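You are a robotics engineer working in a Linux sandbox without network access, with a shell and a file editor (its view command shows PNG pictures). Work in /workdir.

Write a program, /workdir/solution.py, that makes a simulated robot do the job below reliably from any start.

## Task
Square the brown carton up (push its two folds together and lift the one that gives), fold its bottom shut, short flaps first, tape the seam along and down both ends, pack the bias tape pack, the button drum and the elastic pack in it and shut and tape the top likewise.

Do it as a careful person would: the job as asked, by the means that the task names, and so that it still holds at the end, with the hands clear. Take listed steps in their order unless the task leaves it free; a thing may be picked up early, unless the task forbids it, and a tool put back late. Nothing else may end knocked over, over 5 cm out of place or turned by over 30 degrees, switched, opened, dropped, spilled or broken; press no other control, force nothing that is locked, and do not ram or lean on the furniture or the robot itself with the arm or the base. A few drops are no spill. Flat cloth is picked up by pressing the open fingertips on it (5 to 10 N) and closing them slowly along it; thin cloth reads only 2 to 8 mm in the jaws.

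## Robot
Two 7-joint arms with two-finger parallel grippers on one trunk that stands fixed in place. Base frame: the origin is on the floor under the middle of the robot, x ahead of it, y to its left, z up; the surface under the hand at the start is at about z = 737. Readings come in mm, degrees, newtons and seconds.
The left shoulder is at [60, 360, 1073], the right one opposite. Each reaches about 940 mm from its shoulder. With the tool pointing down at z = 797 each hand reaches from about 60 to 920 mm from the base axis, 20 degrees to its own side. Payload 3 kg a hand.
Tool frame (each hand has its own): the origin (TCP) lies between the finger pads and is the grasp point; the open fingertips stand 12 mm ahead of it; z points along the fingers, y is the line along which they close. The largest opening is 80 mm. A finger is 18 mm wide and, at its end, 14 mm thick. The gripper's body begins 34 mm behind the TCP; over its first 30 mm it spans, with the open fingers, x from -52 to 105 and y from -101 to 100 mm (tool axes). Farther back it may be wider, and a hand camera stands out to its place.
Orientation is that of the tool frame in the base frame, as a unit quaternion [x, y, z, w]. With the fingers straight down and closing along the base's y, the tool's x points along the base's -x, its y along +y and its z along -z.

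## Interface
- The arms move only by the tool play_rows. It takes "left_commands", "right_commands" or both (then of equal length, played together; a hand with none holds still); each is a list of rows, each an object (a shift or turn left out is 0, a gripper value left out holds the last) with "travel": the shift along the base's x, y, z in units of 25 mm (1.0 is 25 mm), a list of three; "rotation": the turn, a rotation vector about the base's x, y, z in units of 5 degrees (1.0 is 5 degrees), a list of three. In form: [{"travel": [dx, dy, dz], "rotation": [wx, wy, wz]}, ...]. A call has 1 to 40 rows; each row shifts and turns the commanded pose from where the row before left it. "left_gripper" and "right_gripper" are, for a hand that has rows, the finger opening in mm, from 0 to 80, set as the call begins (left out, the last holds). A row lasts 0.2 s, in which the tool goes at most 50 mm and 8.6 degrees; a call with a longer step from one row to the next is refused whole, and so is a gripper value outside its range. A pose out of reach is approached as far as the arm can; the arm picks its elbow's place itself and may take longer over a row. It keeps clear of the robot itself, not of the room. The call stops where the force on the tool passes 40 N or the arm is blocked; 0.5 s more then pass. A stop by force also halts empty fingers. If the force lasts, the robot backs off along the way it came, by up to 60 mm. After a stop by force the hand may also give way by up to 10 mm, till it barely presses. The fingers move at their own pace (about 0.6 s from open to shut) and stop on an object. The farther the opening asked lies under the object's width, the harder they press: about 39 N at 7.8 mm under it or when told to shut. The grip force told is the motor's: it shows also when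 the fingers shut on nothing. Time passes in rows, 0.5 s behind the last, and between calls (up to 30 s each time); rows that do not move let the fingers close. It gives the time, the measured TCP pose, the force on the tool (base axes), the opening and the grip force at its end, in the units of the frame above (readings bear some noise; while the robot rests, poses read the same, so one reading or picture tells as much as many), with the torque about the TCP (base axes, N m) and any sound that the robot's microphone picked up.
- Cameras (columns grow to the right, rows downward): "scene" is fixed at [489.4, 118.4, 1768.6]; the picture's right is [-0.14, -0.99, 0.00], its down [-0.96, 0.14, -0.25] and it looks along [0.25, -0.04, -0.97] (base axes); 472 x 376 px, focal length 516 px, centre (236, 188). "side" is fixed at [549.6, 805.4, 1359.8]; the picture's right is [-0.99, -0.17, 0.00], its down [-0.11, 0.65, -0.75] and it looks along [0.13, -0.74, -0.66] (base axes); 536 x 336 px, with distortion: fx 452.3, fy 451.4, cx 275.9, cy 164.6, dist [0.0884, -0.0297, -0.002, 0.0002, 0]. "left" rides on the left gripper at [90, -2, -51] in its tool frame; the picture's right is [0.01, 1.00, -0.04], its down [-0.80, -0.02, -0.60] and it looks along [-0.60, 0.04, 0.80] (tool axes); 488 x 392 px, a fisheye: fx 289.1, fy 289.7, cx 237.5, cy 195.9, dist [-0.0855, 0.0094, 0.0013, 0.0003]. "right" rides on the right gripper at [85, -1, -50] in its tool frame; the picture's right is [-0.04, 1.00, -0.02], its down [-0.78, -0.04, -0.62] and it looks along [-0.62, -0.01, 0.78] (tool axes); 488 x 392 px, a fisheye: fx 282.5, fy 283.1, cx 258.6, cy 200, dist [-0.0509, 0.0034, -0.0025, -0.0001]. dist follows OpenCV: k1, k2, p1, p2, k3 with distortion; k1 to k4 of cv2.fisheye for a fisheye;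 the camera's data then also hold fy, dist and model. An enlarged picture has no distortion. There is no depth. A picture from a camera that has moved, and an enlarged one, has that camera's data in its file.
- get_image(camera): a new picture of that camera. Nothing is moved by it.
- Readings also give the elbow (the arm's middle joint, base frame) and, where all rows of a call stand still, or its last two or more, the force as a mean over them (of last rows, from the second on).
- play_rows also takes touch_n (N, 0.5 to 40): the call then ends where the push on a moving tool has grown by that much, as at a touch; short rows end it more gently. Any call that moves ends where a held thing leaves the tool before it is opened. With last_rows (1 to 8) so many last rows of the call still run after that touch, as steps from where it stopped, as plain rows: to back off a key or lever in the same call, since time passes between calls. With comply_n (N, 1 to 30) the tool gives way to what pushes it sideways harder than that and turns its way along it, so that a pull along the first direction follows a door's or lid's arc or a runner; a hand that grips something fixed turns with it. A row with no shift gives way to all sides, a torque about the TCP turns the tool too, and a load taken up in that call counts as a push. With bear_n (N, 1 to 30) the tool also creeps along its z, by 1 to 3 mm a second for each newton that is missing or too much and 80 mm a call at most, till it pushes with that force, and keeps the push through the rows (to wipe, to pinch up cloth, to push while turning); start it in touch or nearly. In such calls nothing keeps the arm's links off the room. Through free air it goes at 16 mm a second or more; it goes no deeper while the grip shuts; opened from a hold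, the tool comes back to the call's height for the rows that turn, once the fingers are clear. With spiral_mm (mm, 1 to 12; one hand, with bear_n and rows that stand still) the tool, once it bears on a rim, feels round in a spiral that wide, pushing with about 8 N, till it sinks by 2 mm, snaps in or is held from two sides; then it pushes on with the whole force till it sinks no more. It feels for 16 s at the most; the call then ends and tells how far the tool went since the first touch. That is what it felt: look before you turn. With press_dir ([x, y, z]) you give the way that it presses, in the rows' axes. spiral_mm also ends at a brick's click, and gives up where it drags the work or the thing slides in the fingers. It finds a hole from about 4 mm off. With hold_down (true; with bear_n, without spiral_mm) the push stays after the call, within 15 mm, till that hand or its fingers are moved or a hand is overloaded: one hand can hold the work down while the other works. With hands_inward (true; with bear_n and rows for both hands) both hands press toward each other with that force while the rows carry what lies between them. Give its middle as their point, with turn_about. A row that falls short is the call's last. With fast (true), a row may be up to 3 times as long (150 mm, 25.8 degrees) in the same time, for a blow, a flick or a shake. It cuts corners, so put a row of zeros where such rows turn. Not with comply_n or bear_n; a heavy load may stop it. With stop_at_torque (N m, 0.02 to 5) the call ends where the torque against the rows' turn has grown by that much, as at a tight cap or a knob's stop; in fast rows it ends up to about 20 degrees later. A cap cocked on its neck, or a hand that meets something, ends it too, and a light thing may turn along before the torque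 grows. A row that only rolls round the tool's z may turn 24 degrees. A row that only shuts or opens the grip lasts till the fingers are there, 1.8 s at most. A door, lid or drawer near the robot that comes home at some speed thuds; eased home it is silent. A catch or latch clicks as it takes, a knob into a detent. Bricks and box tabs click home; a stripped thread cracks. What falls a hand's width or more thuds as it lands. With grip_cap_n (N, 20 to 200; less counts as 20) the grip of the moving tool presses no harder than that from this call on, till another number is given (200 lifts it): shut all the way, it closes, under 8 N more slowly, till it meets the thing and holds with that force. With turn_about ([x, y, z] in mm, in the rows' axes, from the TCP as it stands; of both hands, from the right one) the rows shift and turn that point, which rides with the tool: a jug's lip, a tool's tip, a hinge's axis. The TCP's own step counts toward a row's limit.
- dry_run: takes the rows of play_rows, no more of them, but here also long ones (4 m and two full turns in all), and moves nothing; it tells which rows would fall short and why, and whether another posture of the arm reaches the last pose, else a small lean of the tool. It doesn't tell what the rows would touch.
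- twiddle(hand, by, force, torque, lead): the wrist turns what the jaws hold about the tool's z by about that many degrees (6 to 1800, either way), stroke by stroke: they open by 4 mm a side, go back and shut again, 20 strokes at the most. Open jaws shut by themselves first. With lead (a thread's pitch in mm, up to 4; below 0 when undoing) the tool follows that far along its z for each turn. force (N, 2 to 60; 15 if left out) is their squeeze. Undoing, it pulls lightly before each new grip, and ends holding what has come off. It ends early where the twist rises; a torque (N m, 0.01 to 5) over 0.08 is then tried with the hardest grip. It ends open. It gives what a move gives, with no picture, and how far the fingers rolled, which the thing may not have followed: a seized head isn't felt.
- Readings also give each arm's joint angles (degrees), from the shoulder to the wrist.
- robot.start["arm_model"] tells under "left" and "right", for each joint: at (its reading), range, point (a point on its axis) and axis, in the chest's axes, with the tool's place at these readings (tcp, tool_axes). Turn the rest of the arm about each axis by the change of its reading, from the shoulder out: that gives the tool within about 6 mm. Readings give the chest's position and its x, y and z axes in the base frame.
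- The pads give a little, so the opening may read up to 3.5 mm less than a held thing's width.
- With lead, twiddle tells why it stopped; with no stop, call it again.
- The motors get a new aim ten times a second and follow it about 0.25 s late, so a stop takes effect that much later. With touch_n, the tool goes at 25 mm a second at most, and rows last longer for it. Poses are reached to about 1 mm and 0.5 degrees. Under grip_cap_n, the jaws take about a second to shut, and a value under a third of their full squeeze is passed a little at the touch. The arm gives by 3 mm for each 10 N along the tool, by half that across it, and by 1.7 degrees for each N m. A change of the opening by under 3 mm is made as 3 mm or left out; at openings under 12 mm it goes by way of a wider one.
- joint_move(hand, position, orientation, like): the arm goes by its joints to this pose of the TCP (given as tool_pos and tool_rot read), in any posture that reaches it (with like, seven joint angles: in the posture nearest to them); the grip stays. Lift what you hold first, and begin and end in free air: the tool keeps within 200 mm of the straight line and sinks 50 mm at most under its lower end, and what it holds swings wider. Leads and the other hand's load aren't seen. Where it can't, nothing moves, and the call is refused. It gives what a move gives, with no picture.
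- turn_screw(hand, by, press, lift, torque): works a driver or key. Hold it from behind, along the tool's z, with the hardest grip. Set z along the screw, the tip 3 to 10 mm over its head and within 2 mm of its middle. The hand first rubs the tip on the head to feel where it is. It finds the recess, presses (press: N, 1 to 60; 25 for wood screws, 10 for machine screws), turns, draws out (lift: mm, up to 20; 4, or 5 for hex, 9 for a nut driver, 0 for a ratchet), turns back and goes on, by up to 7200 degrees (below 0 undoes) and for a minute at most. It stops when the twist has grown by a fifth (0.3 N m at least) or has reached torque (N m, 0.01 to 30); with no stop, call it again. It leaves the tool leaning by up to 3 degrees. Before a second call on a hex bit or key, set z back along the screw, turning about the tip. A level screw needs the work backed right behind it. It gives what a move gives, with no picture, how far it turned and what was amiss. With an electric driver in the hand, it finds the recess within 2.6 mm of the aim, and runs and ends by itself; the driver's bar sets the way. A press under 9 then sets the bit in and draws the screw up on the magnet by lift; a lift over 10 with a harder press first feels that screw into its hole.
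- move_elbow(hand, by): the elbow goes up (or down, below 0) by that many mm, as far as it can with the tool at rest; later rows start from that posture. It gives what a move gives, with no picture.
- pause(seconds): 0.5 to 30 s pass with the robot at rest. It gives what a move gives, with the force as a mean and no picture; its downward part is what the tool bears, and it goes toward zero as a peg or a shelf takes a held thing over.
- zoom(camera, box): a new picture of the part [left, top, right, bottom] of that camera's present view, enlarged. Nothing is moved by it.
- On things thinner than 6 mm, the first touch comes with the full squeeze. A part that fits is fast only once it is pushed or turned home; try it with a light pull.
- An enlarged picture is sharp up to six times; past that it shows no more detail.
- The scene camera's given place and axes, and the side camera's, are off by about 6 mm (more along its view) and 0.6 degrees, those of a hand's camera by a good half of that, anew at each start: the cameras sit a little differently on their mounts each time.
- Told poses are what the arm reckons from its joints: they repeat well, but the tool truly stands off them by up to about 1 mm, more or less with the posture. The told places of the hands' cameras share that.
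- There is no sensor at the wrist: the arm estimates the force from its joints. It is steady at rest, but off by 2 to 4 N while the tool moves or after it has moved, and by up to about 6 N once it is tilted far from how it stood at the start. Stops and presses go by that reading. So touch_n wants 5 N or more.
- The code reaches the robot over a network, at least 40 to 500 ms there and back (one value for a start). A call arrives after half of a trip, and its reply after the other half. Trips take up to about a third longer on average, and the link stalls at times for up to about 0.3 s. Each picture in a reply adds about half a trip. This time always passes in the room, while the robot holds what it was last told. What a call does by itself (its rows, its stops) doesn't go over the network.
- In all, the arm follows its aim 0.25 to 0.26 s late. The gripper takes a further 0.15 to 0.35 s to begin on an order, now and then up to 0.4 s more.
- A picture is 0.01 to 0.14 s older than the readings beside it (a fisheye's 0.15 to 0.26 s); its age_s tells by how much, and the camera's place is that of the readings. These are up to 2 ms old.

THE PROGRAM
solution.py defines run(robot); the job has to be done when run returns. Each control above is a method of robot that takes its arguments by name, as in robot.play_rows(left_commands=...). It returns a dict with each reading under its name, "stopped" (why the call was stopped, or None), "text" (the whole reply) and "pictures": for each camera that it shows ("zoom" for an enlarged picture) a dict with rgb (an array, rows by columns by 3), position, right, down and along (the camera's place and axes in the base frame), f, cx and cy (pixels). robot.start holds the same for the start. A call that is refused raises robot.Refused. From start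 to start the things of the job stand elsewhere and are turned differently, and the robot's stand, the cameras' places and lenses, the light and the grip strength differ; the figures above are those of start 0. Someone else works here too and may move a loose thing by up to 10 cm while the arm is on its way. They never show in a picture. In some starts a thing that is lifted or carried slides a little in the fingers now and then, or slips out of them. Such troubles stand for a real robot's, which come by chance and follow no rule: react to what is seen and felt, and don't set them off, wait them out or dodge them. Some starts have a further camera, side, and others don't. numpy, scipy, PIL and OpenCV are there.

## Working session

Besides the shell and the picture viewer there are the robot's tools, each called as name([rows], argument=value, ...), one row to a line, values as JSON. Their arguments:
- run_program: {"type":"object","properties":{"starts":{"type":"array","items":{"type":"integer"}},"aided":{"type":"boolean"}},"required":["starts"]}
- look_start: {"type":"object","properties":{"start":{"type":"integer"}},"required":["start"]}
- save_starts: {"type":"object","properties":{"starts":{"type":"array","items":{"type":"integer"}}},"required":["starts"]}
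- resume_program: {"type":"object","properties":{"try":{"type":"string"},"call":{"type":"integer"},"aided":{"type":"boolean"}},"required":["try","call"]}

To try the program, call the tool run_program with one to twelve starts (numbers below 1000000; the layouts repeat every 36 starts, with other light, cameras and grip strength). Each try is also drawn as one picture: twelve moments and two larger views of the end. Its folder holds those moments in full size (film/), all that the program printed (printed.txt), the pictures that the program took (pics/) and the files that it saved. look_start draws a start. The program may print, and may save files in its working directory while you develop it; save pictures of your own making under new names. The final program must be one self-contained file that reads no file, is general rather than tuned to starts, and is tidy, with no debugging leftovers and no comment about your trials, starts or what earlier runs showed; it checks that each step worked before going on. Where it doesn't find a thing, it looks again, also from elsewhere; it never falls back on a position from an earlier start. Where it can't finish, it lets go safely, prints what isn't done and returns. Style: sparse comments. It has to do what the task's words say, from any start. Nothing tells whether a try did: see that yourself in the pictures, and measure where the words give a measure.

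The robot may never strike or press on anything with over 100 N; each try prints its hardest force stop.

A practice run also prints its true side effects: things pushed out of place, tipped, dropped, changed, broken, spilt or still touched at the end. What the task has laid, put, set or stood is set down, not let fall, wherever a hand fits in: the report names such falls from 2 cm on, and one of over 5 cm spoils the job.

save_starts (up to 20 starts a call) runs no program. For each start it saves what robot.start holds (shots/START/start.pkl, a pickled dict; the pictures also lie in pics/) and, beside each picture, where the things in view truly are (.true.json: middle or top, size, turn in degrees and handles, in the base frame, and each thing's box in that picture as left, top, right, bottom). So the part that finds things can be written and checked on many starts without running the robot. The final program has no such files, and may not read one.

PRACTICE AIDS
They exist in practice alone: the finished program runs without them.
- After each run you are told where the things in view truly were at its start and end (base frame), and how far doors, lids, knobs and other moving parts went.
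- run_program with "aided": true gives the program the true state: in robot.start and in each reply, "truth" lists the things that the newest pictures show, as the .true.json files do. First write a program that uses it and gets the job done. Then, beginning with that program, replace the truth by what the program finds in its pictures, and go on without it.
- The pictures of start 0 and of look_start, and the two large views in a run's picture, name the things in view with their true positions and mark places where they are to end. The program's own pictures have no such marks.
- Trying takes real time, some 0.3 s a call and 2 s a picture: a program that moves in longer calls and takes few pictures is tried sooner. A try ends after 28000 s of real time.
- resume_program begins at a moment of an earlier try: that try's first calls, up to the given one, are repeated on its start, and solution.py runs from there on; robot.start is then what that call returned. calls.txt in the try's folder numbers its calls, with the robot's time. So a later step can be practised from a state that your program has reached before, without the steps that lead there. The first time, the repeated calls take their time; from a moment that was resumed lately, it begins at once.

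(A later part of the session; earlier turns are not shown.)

run_program(starts=[0], aided=true)

```text
start 0: the program ran to its end; ended at 2 s after 7 calls; force stops 0; side effects: none; picture: runs/002_start0/film.png
truly, at the start (base frame, mm): brown carton middle [676.0, 270.0, 739.0], turned -92.0 degrees; bias tape pack middle [707.0, -217.0, 765.0], turned -46.0 degrees; brown carton inside top [631.0, 272.0, 816.0], turned -92.0 degrees; button drum middle [677.0, -121.0, 766.0], turned -99.0 degrees; elastic pack middle [766.0, -140.0, 764.0], turned 176.0 degrees; brown carton left bottom flap middle [592.0, 309.0, 745.0], turned to 0.0 degrees (shut 90.0, open 0.0); brown carton front bottom flap middle [587.0, 274.0, 739.0], turned to 0.0 degrees (shut 90.0, open 0.0); brown carton left wall middle [677.0, 305.0, 745.0], turned to 2.0 degrees (shut 90.0, open 0.0); brown carton back bottom flap middle [581.0, 124.0, 748.0], turned to 0.0 degrees (shut 90.0, open 0.0); brown carton right bottom flap middle [583.0, 89.0, 741.0], turned to -0.0 degrees (shut 90.0, open 0.0); brown carton back wall middle [669.0, 120.0, 748.0], turned to 178.0 degrees (shut 90.0, open 0.0); brown carton left top flap middle [762.0, 301.0, 745.0], turned to 0.0 degrees (shut 90.0, open 0.0); brown carton front top flap middle [765.0, 266.0, 739.0], turned to 0.0 degrees (shut 90.0, open 0.0); order board middle [725.0, -175.0, 743.0], turned -99.0 degrees; brown carton right wall middle [668.0, 85.0, 741.0], turned to 2.0 degrees (shut 90.0, open 0.0); small yellow t-shirt middle [645.0, -415.0, 790.0], its own corners (two of the hem, then the upper outer ends) [[634.0, -493.0, 760.0], [640.0, -421.0, 760.0], [752.0, -387.0, 760.0], [559.0, -453.0, 760.0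]], the middle of its top edge [685.0, -337.0, 764.0], 20% lying open
truly, at the end (base frame, mm): brown carton middle [676.0, 270.0, 739.0], turned -92.0 degrees; bias tape pack middle [707.0, -217.0, 765.0], turned -46.0 degrees; brown carton inside top [631.0, 272.0, 816.0], turned -92.0 degrees; button drum middle [677.0, -121.0, 766.0], turned -99.0 degrees; elastic pack middle [766.0, -140.0, 764.0], turned 176.0 degrees; red tape gun middle [816.0, 498.0, 766.0], turned 12.0 degrees; brown carton left wall middle [677.0, 305.0, 745.0], turned to 2.0 degrees (shut 90.0, open 0.0); brown carton left bottom flap middle [592.0, 309.0, 745.0], turned to 0.0 degrees (shut 90.0, open 0.0); blue shorts middle [879.0, 700.0, 791.0], its own corners (two of the hem, then the upper outer ends) [[922.0, 744.0, 760.0], [811.0, 735.0, 760.0], [797.0, 759.0, 784.0], [929.0, 787.0, 763.0]], the middle of its top edge [794.0, 716.0, 804.0], 19% lying open; brown carton left top flap middle [762.0, 301.0, 745.0], turned to 0.0 degrees (shut 90.0, open 0.0); wicker basket middle [869.0, 698.0, 777.0], turned -5.0 degrees; brown carton front bottom flap middle [587.0, 274.0, 739.0], turned to 0.0 degrees (shut 90.0, open 0.0); brown carton front top flap middle [765.0, 266.0, 739.0], turned to 0.0 degrees (shut 90.0, open 0.0); order board middle [725.0, -175.0, 743.0], turned -99.0 degrees; small yellow t-shirt middle [645.0, -415.0, 790.0], its own corners (two of the hem, then the upper outer ends) [[634.0, -493.0, 760.0], [640.0, -421.0, 760.0], [752.0, -387.0, 760.0], [559.0, -453.0, 760.0]], the middle of its top edge [685.0, -337.0, 764.0], 20% lying open; brown carton right bottom flap middle [583.0, 89.0, 741.0], turned to -0.0 degrees (shut 90.0, open 0.0)
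truly, parts that move: brown carton left bottom flap turns from 90 (shut) to 0 (open) degrees: 0 at the start, 0 to 0 on the way, 0 at the end; brown carton front bottom flap turns from 90 (shut) to 0 (open) degrees: 0 at the start, 0 to 0 on the way, 0 at the end; brown carton left wall turns from 90 (shut) to 0 (open) degrees: 2 at the start, 2 to 2 on the way, 2 at the end; brown carton back bottom flap turns from 90 (shut) to 0 (open) degrees: 0 at the start, 0 to 0 on the way, 0 at the end; brown carton right bottom flap turns from 90 (shut) to 0 (open) degrees: -0 at the start, -0 to -0 on the way, -0 at the end; brown carton back wall turns from 90 (shut) to 0 (open) degrees: 178 at the start, 178 to 178 on the way, 178 at the end; brown carton left top flap turns from 90 (shut) to 0 (open) degrees: 0 at the start, 0 to 0 on the way, 0 at the end; brown carton front top flap turns from 90 (shut) to 0 (open) degrees: 0 at the start, 0 to 0 on the way, 0 at the end
gun', 'centre': [816.0, 498.0, 766.0], 'size': [307.0, 125.0, 58.0], 'yaw': 12.0, 'tilt': 0, 'foot_top_z': [737.0, 795.0], 'handles': [[728.0, 461.0, 766.0]]}, {'name': 'brown carton left wall', 'centre': [677.0, 305.0, 745.0], 'moves': 'turns', 'axis': [-1.0, 0.04, 0.0], 'pivot': [674.0, 230.0, 746.0], 'now': 2.0, 'shut_open': [90.0, 0.0]}, {'name': 'brown carton left bottom flap', 'centre': [592.0, 309.0, 745.0], 'handles': [[562.0, 286.0, 746.0]], 'moves': 'turns', 'axis': [-0.04, -1.0, 0.03], 'pivot': [631.0, 307.0, 745.0], 'now': 0.0, 'shut_open': [90.0, 0.0]}, {'name': 'blue shorts', 'centre': [879.0, 700.0, 791.0], 'corners': [[967.0, 634.0, 774.0], [1006.0, 788.0, 769.0], [763.0, 801.0, 776.0], [733.0, 640.0, 800.0]], 'top_z': 856.0, 'own_corners': [[922.0, 744.0, 760.0], [811.0, 735.0, 760.0], [797.0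, 759.0, 784.0], [929.0, 787.0, 763.0]], 'lies_open': 0.19, 'neck': [794.0, 716.0, 804.0]}, {'name': 'brown carton left top flap', 'centre': [762.0, 301.0, 745.0], 'handles': [[792.0, 300.0, 745.0]], 'moves': 'turns', 'axis': [0.04, 1.0, -0.03], 'pivot': [724.0, 303.0, 745.0], 'now': 0.0, 'shut_open': [90.0, 0.0]}, {'name': 'wicker basket', 'centre': [869.0, 698.0, 777.0], 'size': [277.0, 227.0, 81.0], 'yaw': -5.0, 'tilt': 0, 'foot_top_z': [737.0, 818.0]}, {'name': 'brown carton front bottom flap', 'centre': [587.0, 274.0, 739.0], 'handles': [[559.0, 311.0, 739.0]], 'moves': 'turns', 'axis': [0.04, 1.0, 0.0], 'pivot': [625.0, 272.0, 739.0], 'now': 0.0, 'shut_open': [90.0, 0.0]}, {'name': 'brown carton front top flap', 'centre': [765.0, 266.0, 739.0], 'handles': [[794.0, 265.0, 739.0]], 'moves': 'turns', 'axis': [-0.04, -1.0, 0.0], 'pivot': [726.0, 268.0, 739.0], 'now': 0.0, 'shut_open': [90.0, 0.0]}, {'name': 'order board', 'centre': [725.0, -175.0, 743.0], 'size': [188.0, 224.0, 12.0], 'yaw': -99.0, 'tilt': 0, 'foot_top_z': [737.0, 749.0]}, {'name': 'small yellow t-shirt', 'centre': [645.0, -415.0, 790.0], 'corners': [[770.0, -393.0, 767.0], [710.0, -327.0, 760.0], [534.0, -464.0, 762.0], [575.0, -504.0, 763.0]], 'top_z': 869.0, 'own_corners': [[634.0, -493.0, 760.0], [640.0, -421.0, 760.0], [752.0, -387.0, 760.0], [559.0, -453.0, 760.0]], 'lies_open': 0.2, 'neck': [685.0, -337.0, 764.0]}, {'name': 'brown carton right bottom flap', 'centre': [583.0, 89.0, 741.0], 'handles': [[554.0, 114.0, 741.0]], 'moves': 'turns', 'axis': [0.04, 1.0, -0.03], 'pivot': [621.0, 87.0, 741.0], 'now': -0.0, 'shut_open': [90.0, 0.0]}], 'pictures': {}}
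['Refused', 'start']
```

save_starts(starts=[18,19,20,21,22,23,24,25,26,27,28,29,30,31,32,33,34,35])

```text
shots/18: start.pkl, pics/000_scene.true.json, pics/000_right.true.json, pics/000_left.true.json, pics/000_side.true.json
shots/19: start.pkl, pics/000_scene.true.json, pics/000_right.true.json, pics/000_left.true.json, pics/000_side.true.json
shots/20: start.pkl, pics/000_scene.true.json, pics/000_right.true.json, pics/000_left.true.json, pics/000_side.true.json
shots/21: start.pkl, pics/000_scene.true.json, pics/000_right.true.json, pics/000_left.true.json, pics/000_side.true.json
shots/22: start.pkl, pics/000_scene.true.json, pics/000_right.true.json, pics/000_left.true.json, pics/000_side.true.json
shots/23: start.pkl, pics/000_scene.true.json, pics/000_right.true.json, pics/000_left.true.json, pics/000_side.true.json
shots/24: start.pkl, pics/000_scene.true.json, pics/000_right.true.json, pics/000_left.true.json, pics/000_side.true.json
shots/25: start.pkl, pics/000_scene.true.json, pics/000_right.true.json, pics/000_left.true.json, pics/000_side.true.json
shots/26: start.pkl, pics/000_scene.true.json, pics/000_right.true.json, pics/000_left.true.json, pics/000_side.true.json
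shots/27: start.pkl, pics/000_scene.true.json, pics/000_right.true.json, pics/000_left.true.json, pics/000_side.true.json
shots/28: start.pkl, pics/000_scene.true.json, pics/000_right.true.json, pics/000_left.true.json, pics/000_side.true.json
shots/29: start.pkl, pics/000_scene.true.json, pics/000_right.true.json, pics/000_left.true.json, pics/000_side.true.json
shots/30: start.pkl, pics/000_scene.true.json, pics/000_right.true.json, pics/000_left.true.json, pics/000_side.true.json
shots/31: start.pkl, pics/000_scene.true.json, pics/000_right.true.json, pics/000_left.true.json, pics/000_side.true.json
shots/32: start.pkl, pics/000_scene.true.json, pics/000_right.true.json, pics/000_left.true.json, pics/000_side.true.json
shots/33: start.pkl, pics/000_scene.true.json, pics/000_right.true.json, pics/000_left.true.json, pics/000_side.true.json
shots/34: start.pkl, pics/000_scene.true.json, pics/000_right.true.json, pics/000_left.true.json, pics/000_side.true.json
shots/35: start.pkl, pics/000_scene.true.json, pics/000_right.true.json, pics/000_left.true.json, pics/000_side.true.json
```

```bash
cd /workdir; ls -R runs | head -60; cut -c1-1500 runs/002_start0/printed.txt; cat runs/002_start0/calls.txt | cut -c1-300
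```

```text
runs:
002_start0

runs/002_start0:
calls.txt
film
film.png
pics
printed.txt
solution.py

runs/002_start0/film:
00_0s.png
01_0s.png
02_0s.png
03_0s.png
04_0s.png
05_0s.png
06_2s.png
07_2s.png
08_2s.png
09_2s.png
10_2s.png
11_2s.png

runs/002_start0/pics:
000_left.json
000_left.png
000_right.json
000_right.png
000_scene.json
000_scene.png
000_side.json
000_side.png
001_zoom.json
001_zoom.png
002_zoom.json
002_zoom.png
004_left.json
004_left.png
005_zoom.json
005_zoom.png
006_zoom.json
006_zoom.png
dict_keys(['stopped', 'text', '1.89 times; it has an f, cx and cy of its own', 'truth', 'pictures'])
1.89 times; it has an f, cx and cy of its own
dict_keys(['stopped', 'text', 'time_s', 'left_tool_pos', 'left_tool_rot', 'left_wrist_force', 'left_ft_torque', 'left_grip_width', 'left_gripper_force', 'left_joint angles', 'left_elbow', 'right_tool_pos', 'right_tool_rot', 'right_wrist_force', 'right_ft_torque', 'right_grip_width', 'right_gripper_force', 'right_joint angles', 'right_elbow', "left joints allow a turn about the tool's z of", "right joints allow a turn about the tool's z of", 'chest position', 'chest axes', 'truth', 'pictures']) dict_keys([])
time_s: 2.0
left_tool_pos: [665.4, 527.1, 959.0]
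left_tool_rot: [0.001, 1.0, -0.001, -0.001]
left_wrist_force: [0.2, 0.6, 1.8]
left_ft_torque: [-0.05, 0.06, -0.09]
left_grip_width: 80.1
left_gripper_force: 0.1
left_joint angles: [-9.8, 20.7, -6.2, 107.8, 2.9, 51.8, -17.4]
left_elbow: [244.0, 401.1, 1340.0]
right_tool_pos: [516.5, -148.5, 1074.8]
right_tool_rot: [0.0, 1.0, 0.0, 0.0]
right_wrist_force: [1.4, -1.1, -0.5]
right_ft_torque: [0.04, 0.09, -0.15]
right_grip_width: 80.1
right_gripper_force: 0.1
right_joint angles: [19.0, -7.7, 5.7, 126.8, 0.8, 60.8, 24.2]
right_elbow: [93.9, -339.0, 1397.1]
left joints allow a turn about the tool's z of: [200.0, -170.0]
right joints allow a turn about the tool's z of: [90.0, -230.0]
chest position: [-0.2, -0.4, 1073.0]
chest axes: [[1.0, 0.0, 0.0002], [0.0, 1.0, 0.0003], [-0.0002, -0.0003, 1.0]]
dict_keys(['stopped', 'text', 'taken', 'truth', 'pictures']) dict_keys(['left'])
taken
[{'name': 'brown carton', 'centre': [676.0, 270.0, 739.0], 'size': [220.0, 101.0, 4.0], 'yaw': -92.0, 'tilt': 0, 'foot_top_z': [737.0, 741.0]}, {'name': 'bias tape pack', 'centre': [707.0, -217.0, 765.0], 'size': [75.0, 48.0, 32.0], 'yaw': -46.0, 'tilt': 0, 'foot_top_z': [749.0, 781.0]}, {'name': 'brown carton inside', 'top': [631.0, 272.0, 816.0], 'size': [208.0, 138.0], 'yaw': -92.0}, {'name': 'button drum', 'centre': [677.0, -121.0, 766.0], 'size': [48.0, 48.0, 34.0], 'yaw': -99.0, 'tilt': 0, 'foot_top_z': [749.0, 783.0]}, {'name': 'elastic pack', 'centre': [766.0, -140.0, 764.0], 'size': [64.0, 43.0, 30.0], 'yaw': 176.0, 'tilt': 0, 'foot_top_z': [749.0, 779.0]}, {'name': 'red tape gun', 'centre': [816.0, 498.0, 766.0], 'size': [307.0, 125.0, 58.0], 'yaw': 12.0, 'tilt': 0, 'foot_top_z': [737.0, 795.0], 'handles': [[728.0, 461.0, 766.0]]}, {'name': 'brown carton left wall', 'centre': [677.0, 305.0, 745.0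], 'moves': 'turns', 'axis': [-1.0, 0.04, 0.0], 'pivot': [674.0, 230.0, 746.0], 'now': 2.0, 'shut_open': [90.0, 0.0]}, {'name': 'brown carton left bottom flap', 'centre': [592.0, 309.0, 745.0], 'handles': [[562.0, 286.0, 746.0]], 'moves': 'turns', 'axis': [-0.04, -1.0, 0.03], 'pivot': [631.0, 307.0, 745.0], 'now': 0.0, 'shut_open': [90.0, 0.0]}, {'name': 'blue shorts', 'centre': [879.0, 700.0, 791.0], 'corners': [[967.0, 634.0, 774.0], [1006.0, 788.0, 769.0], [763.0, 801.0, 776.0], [733.0, 640.0, 800.0]], 'top_z': 856.0, 'own_corners': [[922.0, 744.0, 760.0], [811.0, 735.0, 
{'position': array([ 574.8,  525.2, 1007.9]), 'right': array([-0.0057,  0.9992,  0.0396]), 'down': array([ 0.8015, -0.0191,  0.5977]), 'along': array([ 0.5979,  0.0351, -0.8008]), 'f': 431.7, 'cx': 238.4, 'cy': 245.8, 'age_s': 0.16} (488, 488, 3)
{'stopped': None, 'text': 'left hand would fall short: row 1, 2, 3 (row 1: the arm is stretched; short by 77.0 mm and 0.0 degrees; no clear posture reaches the last pose from here)', 'left hand would fall short': 'row 1, 2, 3 (row 1: the arm is stretched; short by 77.0 mm and 0.0 degrees; no clear posture reaches the last pose from here)', 'truth': [{'name': 'brown carton', 'centre': [676.0, 270.0, 739.0], 'size': [220.0, 101.0, 4.0], 'yaw': -92.0, 'tilt': 0, 'foot_top_z': [737.0, 741.0]}, {'name': 'bias tape pack', 'centre': [707.0, -217.0, 765.0], 'size': [75.0, 48.0, 32.0], 'yaw': -46.0, 'tilt': 0, 'foot_top_z': [749.0, 781.0]}, {'name': 'brown carton inside', 'top': [631.0, 272.0, 816.0], 'size': [208.0, 138.0], 'yaw': -92.0}, {'name': 'button drum', 'centre': [677.0, -121.0, 766.0], 'size': [48.0, 48.0, 34.0], 'yaw': -99.0, 'tilt': 0, 'foot_top_z': [749.0, 783.0]}, {'name': 'elastic pack', 'centre': [766.0, -140.0, 764.0], 'size': [64.0, 43.0, 30.0], 'yaw':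 176.0, 'tilt': 0, 'foot_top_z': [749.0, 779.0]}, {'name': 'red tape gun', 'centre': [816.0, 498.0, 766.0], 'size': [307.0, 125.0, 58.0], 'yaw': 12.0, 'tilt': 0, 'foot_top_z': [737.0, 795.0], 'handles': [[728.0, 461.0, 766.0]]}, {'name': 'brown carton left wall', 'centre': [677.0, 305.0, 745.0], 'moves': 'turns', 'axis': [-1.0, 0.04, 0.0], 'pivot': [674.0, 230.0, 746.0], 'now': 2.0, 'shut_open': [90.0, 0.0]}, {'name': 'brown carton left bottom flap', 'centre': [592.0, 309.0, 745.0], 'handles': [[562.0, 286.0, 746.0]], 
['Refused', 'start']
1 0.1 s zoom
2 0.2 s zoom
3 2.0 s play_rows
4 2.1 s get_image
5 2.2 s zoom
6 2.3 s zoom
7 2.5 s dry_run
```

View /workdir/runs/002_start0/film.png

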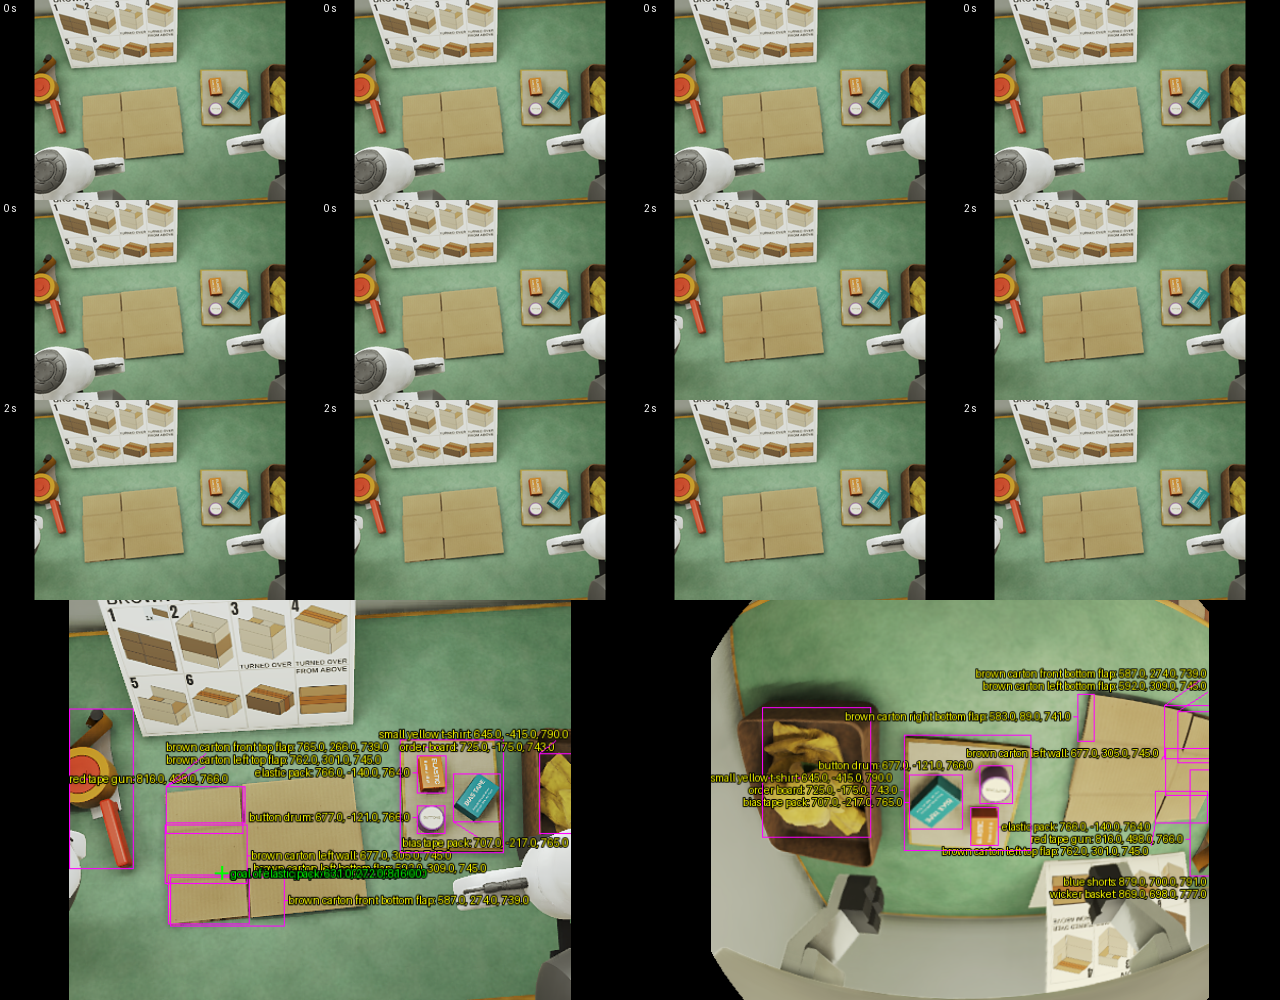

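```bash
cd /workdir; cat > mont.py <<'E'
import sys
from PIL import Image, ImageDraw
import os
def mont(files,out='m.png',cols=3,scale=1.0):
    ims=[Image.open(f).convert('RGB') for f in files]
    w=int(max(i.width for i in ims)*scale); h=int(max(i.height for i in ims)*scale)
    cols=min(cols,len(ims))
    rows=(len(ims)+cols-1)//cols
    W=Image.new('RGB',(w*cols,h*rows))
    d=ImageDraw.Draw(W)
    for k,(i,f) in enumerate(zip(ims,files)):
        i=i.resize((int(i.width*scale),int(i.height*scale)),Image.LANCZOS)
        W.paste(i,((k%cols)*w,(k//cols)*h))
        d.rectangle([(k%cols)*w,(k//cols)*h,(k%cols)*w+110,(k//cols)*h+12],fill=(0,0,0))
        d.text(((k%cols)*w+2,(k//cols)*h),os.path.basename(f),fill=(255,255,0))
    W.save(out)
if __name__=='__main__':
    a=sys.argv[1:]
    mont(a[2:],cols=int(a[0]),scale=float(a[1]))
E
python3 mont.py 2 1.6 runs/002_start0/pics/00[1-6]*.png
```

```text
(no output)
```

View /workdir/m.png

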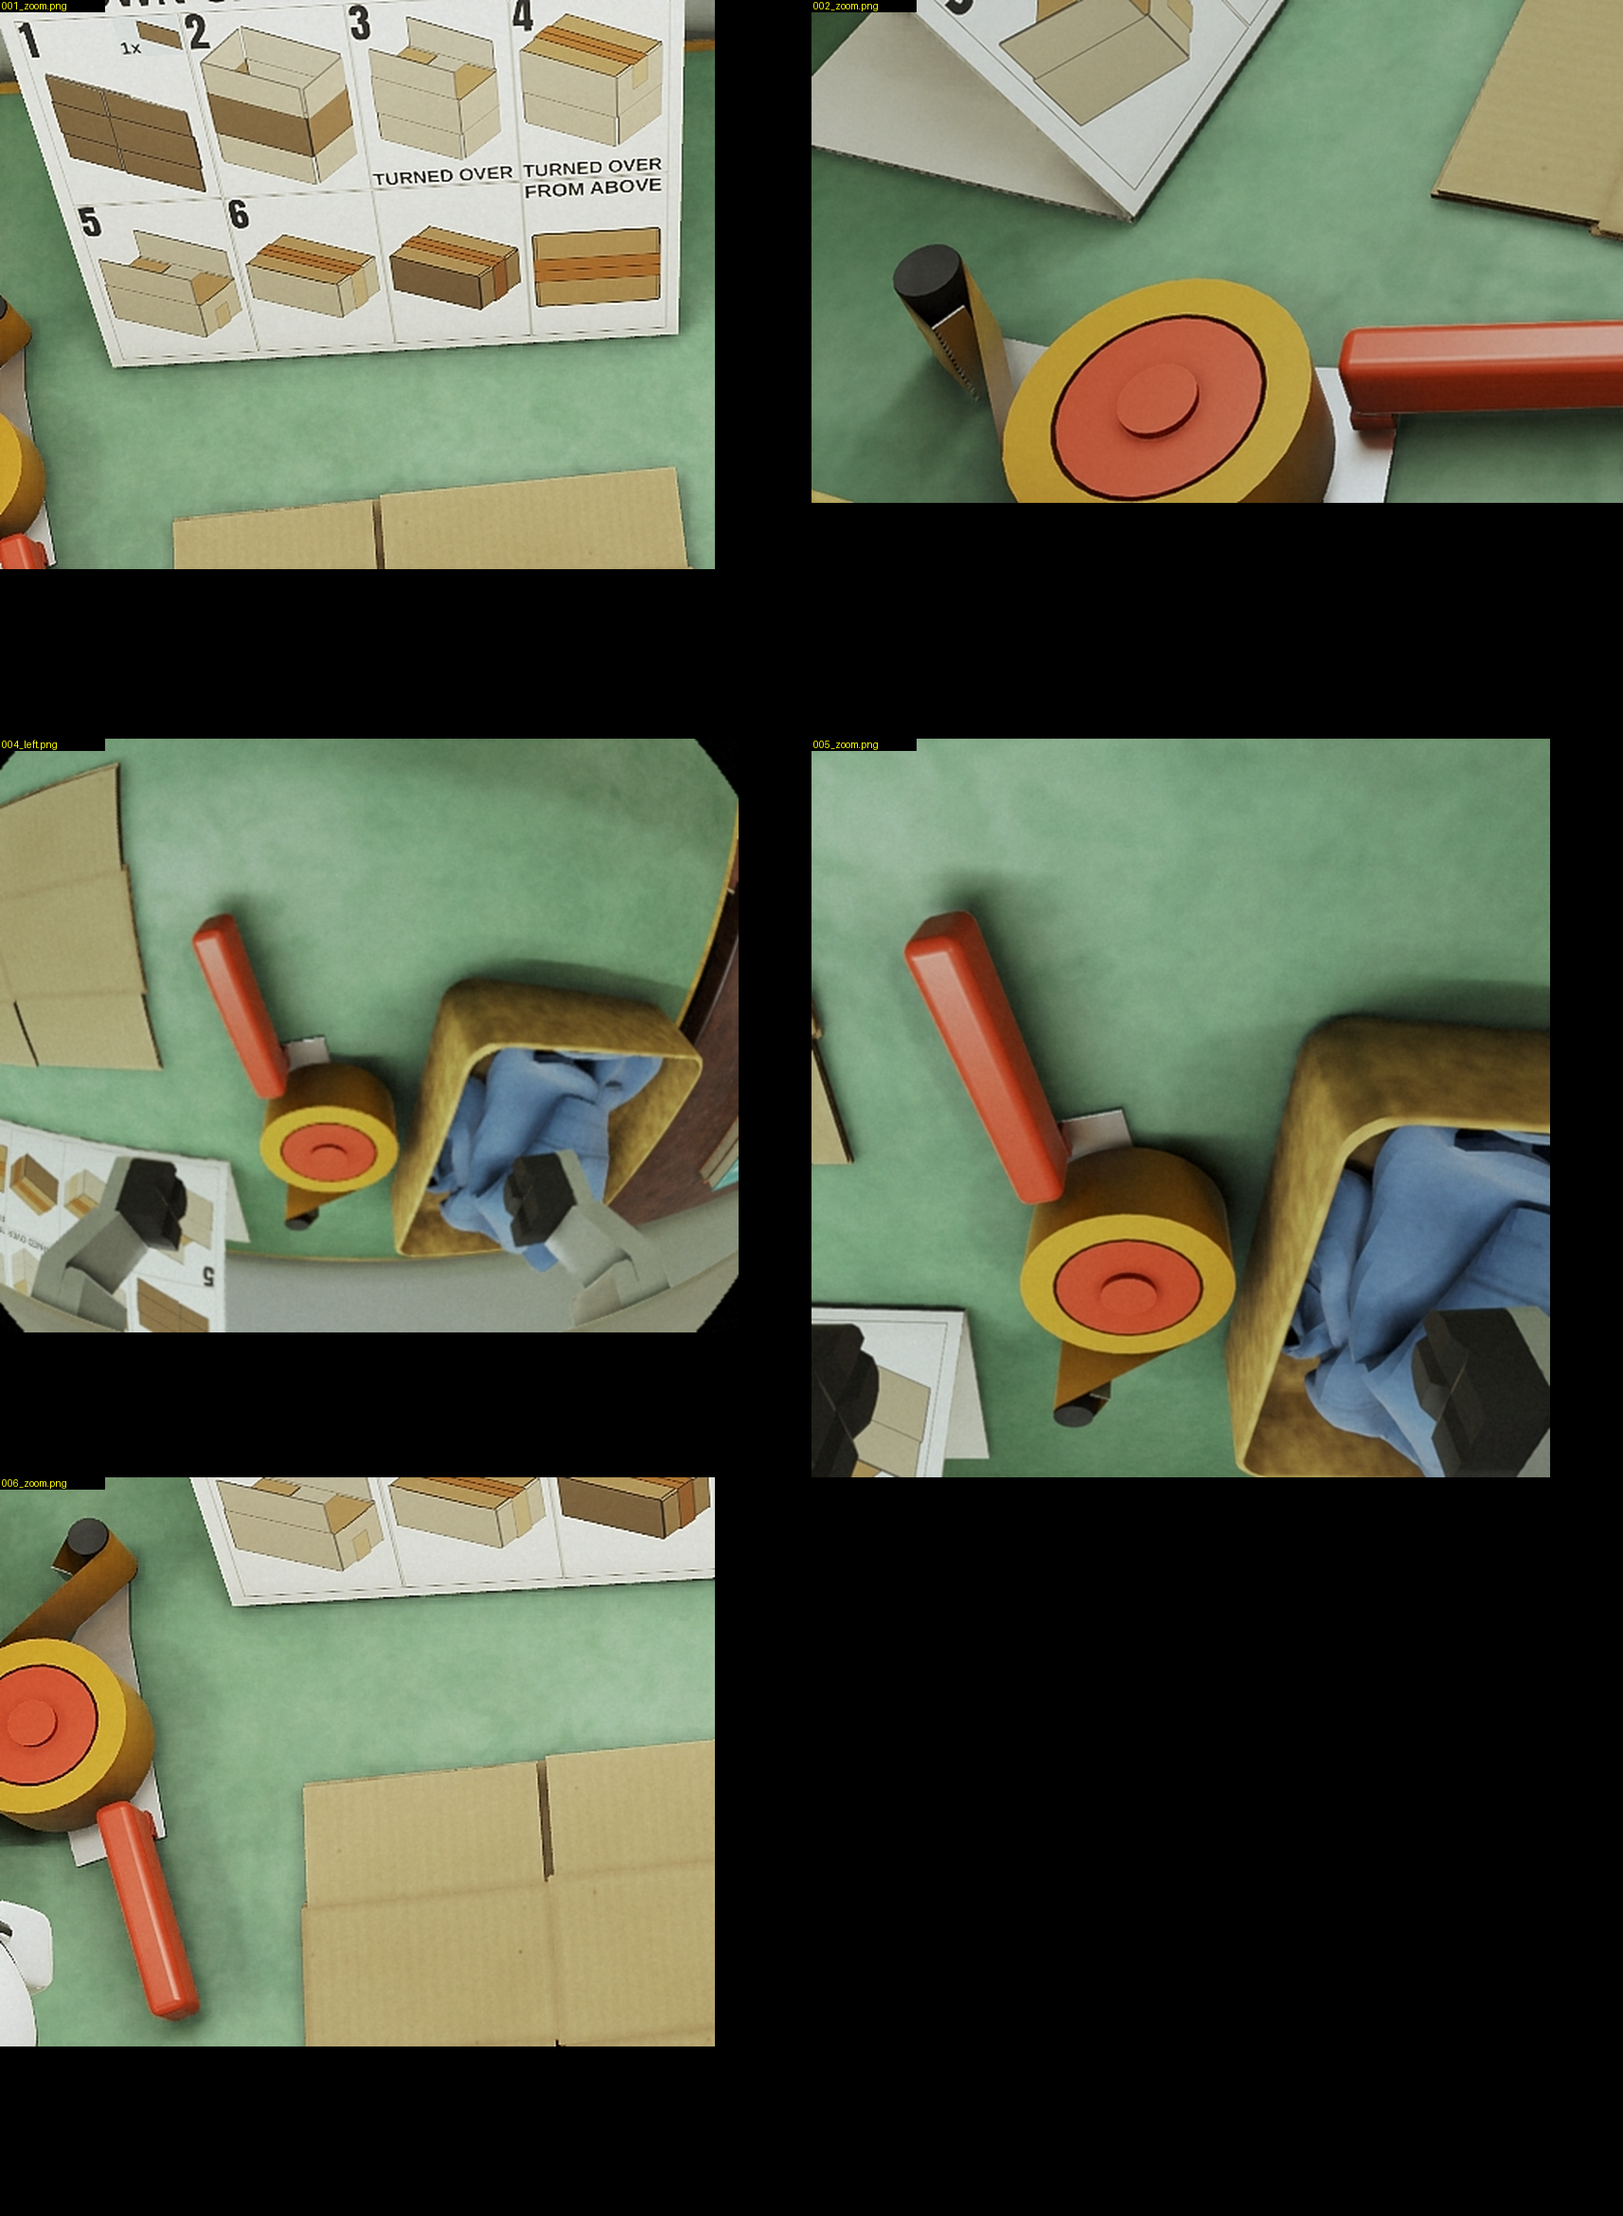

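```bash
cd /workdir; cat > t1.py <<'E'
import json,glob,pickle,numpy as np
def truth(s):
    T={}
    for f in glob.glob(f'shots/{s}/pics/*.true.json'):
        for t in json.load(open(f))['things']: T[t['name']]=t
    return T
if __name__=='__main__':
  names=set()
  for s in range(36):
    T=truth(s); names|=set(T)
    d=pickle.load(open(f'shots/{s}/start.pkl','rb'))
    i=T['brown carton inside']
    g=lambda n:(tuple(int(x) for x in T[n]['centre'][:2])+(int(T[n]['yaw']),)) if n in T else None
    a=np.radians(i['yaw']); ux=np.array([np.cos(a),np.sin(a)]); uy=np.array([-ux[1],ux[0]])
    c=np.array(i['top'][:2])+44.5*uy+75*ux
    print(s,'flatc',c.round(),i['yaw'],'z',i['top'][2]-79,'gun',g('red tape gun'),'board',g('order board'),'leaf',g('carton leaflet'),'wb',g('wicker basket'),'db',g('dark willow basket'),list(d['pictures'])[3:],d['chest position'])
  print(names)
E
python3 t1.py
python3 -c "
from PIL import Image
W=Image.new('RGB',(315*6,251*4))
for s in range(24):
    W.paste(Image.open(f'shots/{s+12}/pics/000_scene.png').resize((315,251)),((s%6)*315,(s//6)*251))
W.save('m.png')"
```

```text
0 flatc [673. 195.] -92.0 z 737.0 gun None board (725, -175, -99) leaf None wb None db None ['side'] [-0.0, -0.1, 1073.0]
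1 flatc [602.  68.] -97.0 z 746.0 gun (578, 400, 20) board (614, -286, -92) leaf None wb None db None ['side'] [-0.0, -0.2, 1072.9]
2 flatc [599. 210.] -178.0 z 730.0 gun None board (679, -182, -90) leaf None wb None db (730, -427, 0) ['side'] [0.0, 0.2, 1072.8]
3 flatc [683. 210.] -105.0 z 742.0 gun None board (714, -169, -86) leaf None wb None db None ['side'] [0.1, -0.0, 1073.0]
4 flatc [574. 153.] -94.0 z 735.0 gun (703, 429, 3) board (527, -178, 177) leaf None wb None db None ['side'] [0.2, -0.0, 1073.0]
5 flatc [685. 149.] -74.0 z 740.0 gun (767, 497, 25) board (777, -176, -89) leaf None wb None db None ['side'] [-0.1, 0.0, 1073.0]
6 flatc [641. 131.] -95.0 z 748.0 gun None board (650, -166, -100) leaf None wb None db (679, -433, -11) ['side'] [-0.1, 0.1, 1073.1]
7 flatc [696. 169.] -105.0 z 736.0 gun None board (747, -138, -112) leaf None wb None db (784, -388, -2) ['side'] [-0.1, -0.2, 1073.0]
8 flatc [524. 271.] -173.0 z 735.0 gun (593, 606, -13) board (609, -53, -71) leaf None wb None db None ['side'] [-0.1, -0.1, 1072.9]
9 flatc [637. 103.] -82.0 z 744.0 gun (606, 396, 11) board (635, -209, -167) leaf (918, 193, -89) wb None db None ['side'] [-0.1, 0.1, 1072.8]
10 flatc [586.  39.] -102.0 z 739.0 gun (738, 436, -22) board (566, -271, -91) leaf None wb None db None ['side'] [0.1, 0.1, 1073.2]
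11 flatc [677. 223.] -94.0 z 744.0 gun None board (832, -79, 95) leaf None wb None db (735, -338, 0) ['side'] [0.0, 0.2, 1073.1]
12 flatc [647.  35.] -114.0 z 731.0 gun (772, 321, 8) board None leaf None wb None db None ['side'] [-0.1, -0.1, 1073.0]
13 flatc [586. 148.] -147.0 z 744.0 gun None board (748, -200, 17) leaf None wb None db None ['side'] [0.2, -0.0, 1073.0]
14 flatc [504. 116.] -135.0 z 741.0 gun (619, 475, 0) board (636, -179, 83) leaf (914, 172, -97) wb None db (612, -430, -2) ['side'] [-0.0, 0.1, 1073.0]
15 flatc [559. 274.] -96.0 z 746.0 gun None board (663, -59, -170) leaf None wb None db None ['side'] [0.1, 0.0, 1072.9]
16 flatc [623. 244.] -128.0 z 733.0 gun None board (678, -106, 82) leaf None wb None db None ['side'] [-0.1, 0.0, 1073.3]
17 flatc [529. 243.] 151.0 z 744.0 gun None board (536, -91, 168) leaf None wb None db None ['side'] [0.1, 0.0, 1073.3]
18 flatc [533. 124.] -166.0 z 744.0 gun (697, 437, -7) board (611, -231, -95) leaf None wb None db None ['side'] [-0.1, -0.1, 1073.2]
19 flatc [627. 165.] -118.0 z 741.0 gun (686, 508, 2) board (667, -172, -85) leaf None wb None db None ['side'] [-0.1, 0.1, 1073.0]
20 flatc [655. 283.] -91.0 z 742.0 gun None board None leaf None wb None db None ['side'] [-0.1, -0.2, 1073.1]
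21 flatc [672. 184.] -84.0 z 746.0 gun None board (642, -113, 103) leaf None wb None db None ['side'] [-0.1, 0.1, 1072.9]
22 flatc [678. 160.] -86.0 z 742.0 gun (651, 482, 8) board (735, -190, 89) leaf None wb None db None ['side'] [0.1, 0.1, 1072.9]
23 flatc [687.  61.] -91.0 z 740.0 gun (769, 409, -6) board (755, -229, -100) leaf None wb None db None ['side'] [-0.0, -0.1, 1073.1]
24 flatc [601. 263.] -118.0 z 742.0 gun None board (727, -110, 74) leaf None wb None db (728, -366, -2) ['side'] [0.1, 0.1, 1072.9]
25 flatc [536. -14.] -176.0 z 731.0 gun (655, 319, 0) board (563, -326, -105) leaf None wb None db (563, -575, -13) ['side'] [-0.2, -0.1, 1073.0]
26 flatc [632. 210.] 148.0 z 739.0 gun None board (778, -189, -91) leaf None wb None db None ['side'] [-0.0, -0.1, 1073.2]
27 flatc [658. 193.] -168.0 z 730.0 gun None board (723, -213, -93) leaf None wb None db (694, -464, -7) ['side'] [-0.1, 0.0, 1073.0]
28 flatc [588. 237.] -179.0 z 733.0 gun None board (673, -158, -152) leaf None wb None db None ['side'] [-0.3, -0.2, 1073.0]
29 flatc [558. 208.] -135.0 z 741.0 gun None board (678, -104, -107) leaf None wb None db None ['side'] [0.0, 0.1, 1072.9]
30 flatc [679. 126.] -103.0 z 745.0 gun (803, 425, -3) board (678, -231, -85) leaf None wb None db None ['side'] [0.3, 0.1, 1073.0]
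31 flatc [666. 195.] -158.0 z 749.0 gun None board (718, -119, -135) leaf None wb None db (846, -424, 1) ['side'] [0.1, -0.1, 1073.2]
32 flatc [705. 195.] -70.0 z 740.0 gun (684, 489, 10) board (684, -179, 84) leaf None wb None db None ['side'] [-0.0, 0.0, 1072.9]
33 flatc [653.  38.] -99.0 z 748.0 gun None board (640, -252, -101) leaf None wb None db None ['side'] [0.0, 0.0, 1072.9]
34 flatc [648. 157.] -105.0 z 748.0 gun None board (673, -150, 91) leaf None wb None db None ['side'] [-0.1, -0.1, 1072.9]
35 flatc [523. 150.] -130.0 z 747.0 gun (650, 494, 16) board (629, -143, -161) leaf None wb None db None ['side'] [-0.1, -0.1, 1073.0]
{'brown carton left bottom flap', 'brown carton right bottom flap', 'brown carton front bottom flap', 'bias tape pack', 'brown carton left top flap', 'elastic pack', 'button drum', 'brown carton', 'brown carton right top flap', 'brown carton front top flap', 'red tape gun', 'carton leaflet', 'order board', 'brown carton inside', 'small yellow t-shirt', 'brown carton back top flap', 'brown carton back wall', 'brown carton right wall', 'dark willow basket', 'brown carton left wall', 'brown carton back bottom flap'}
```

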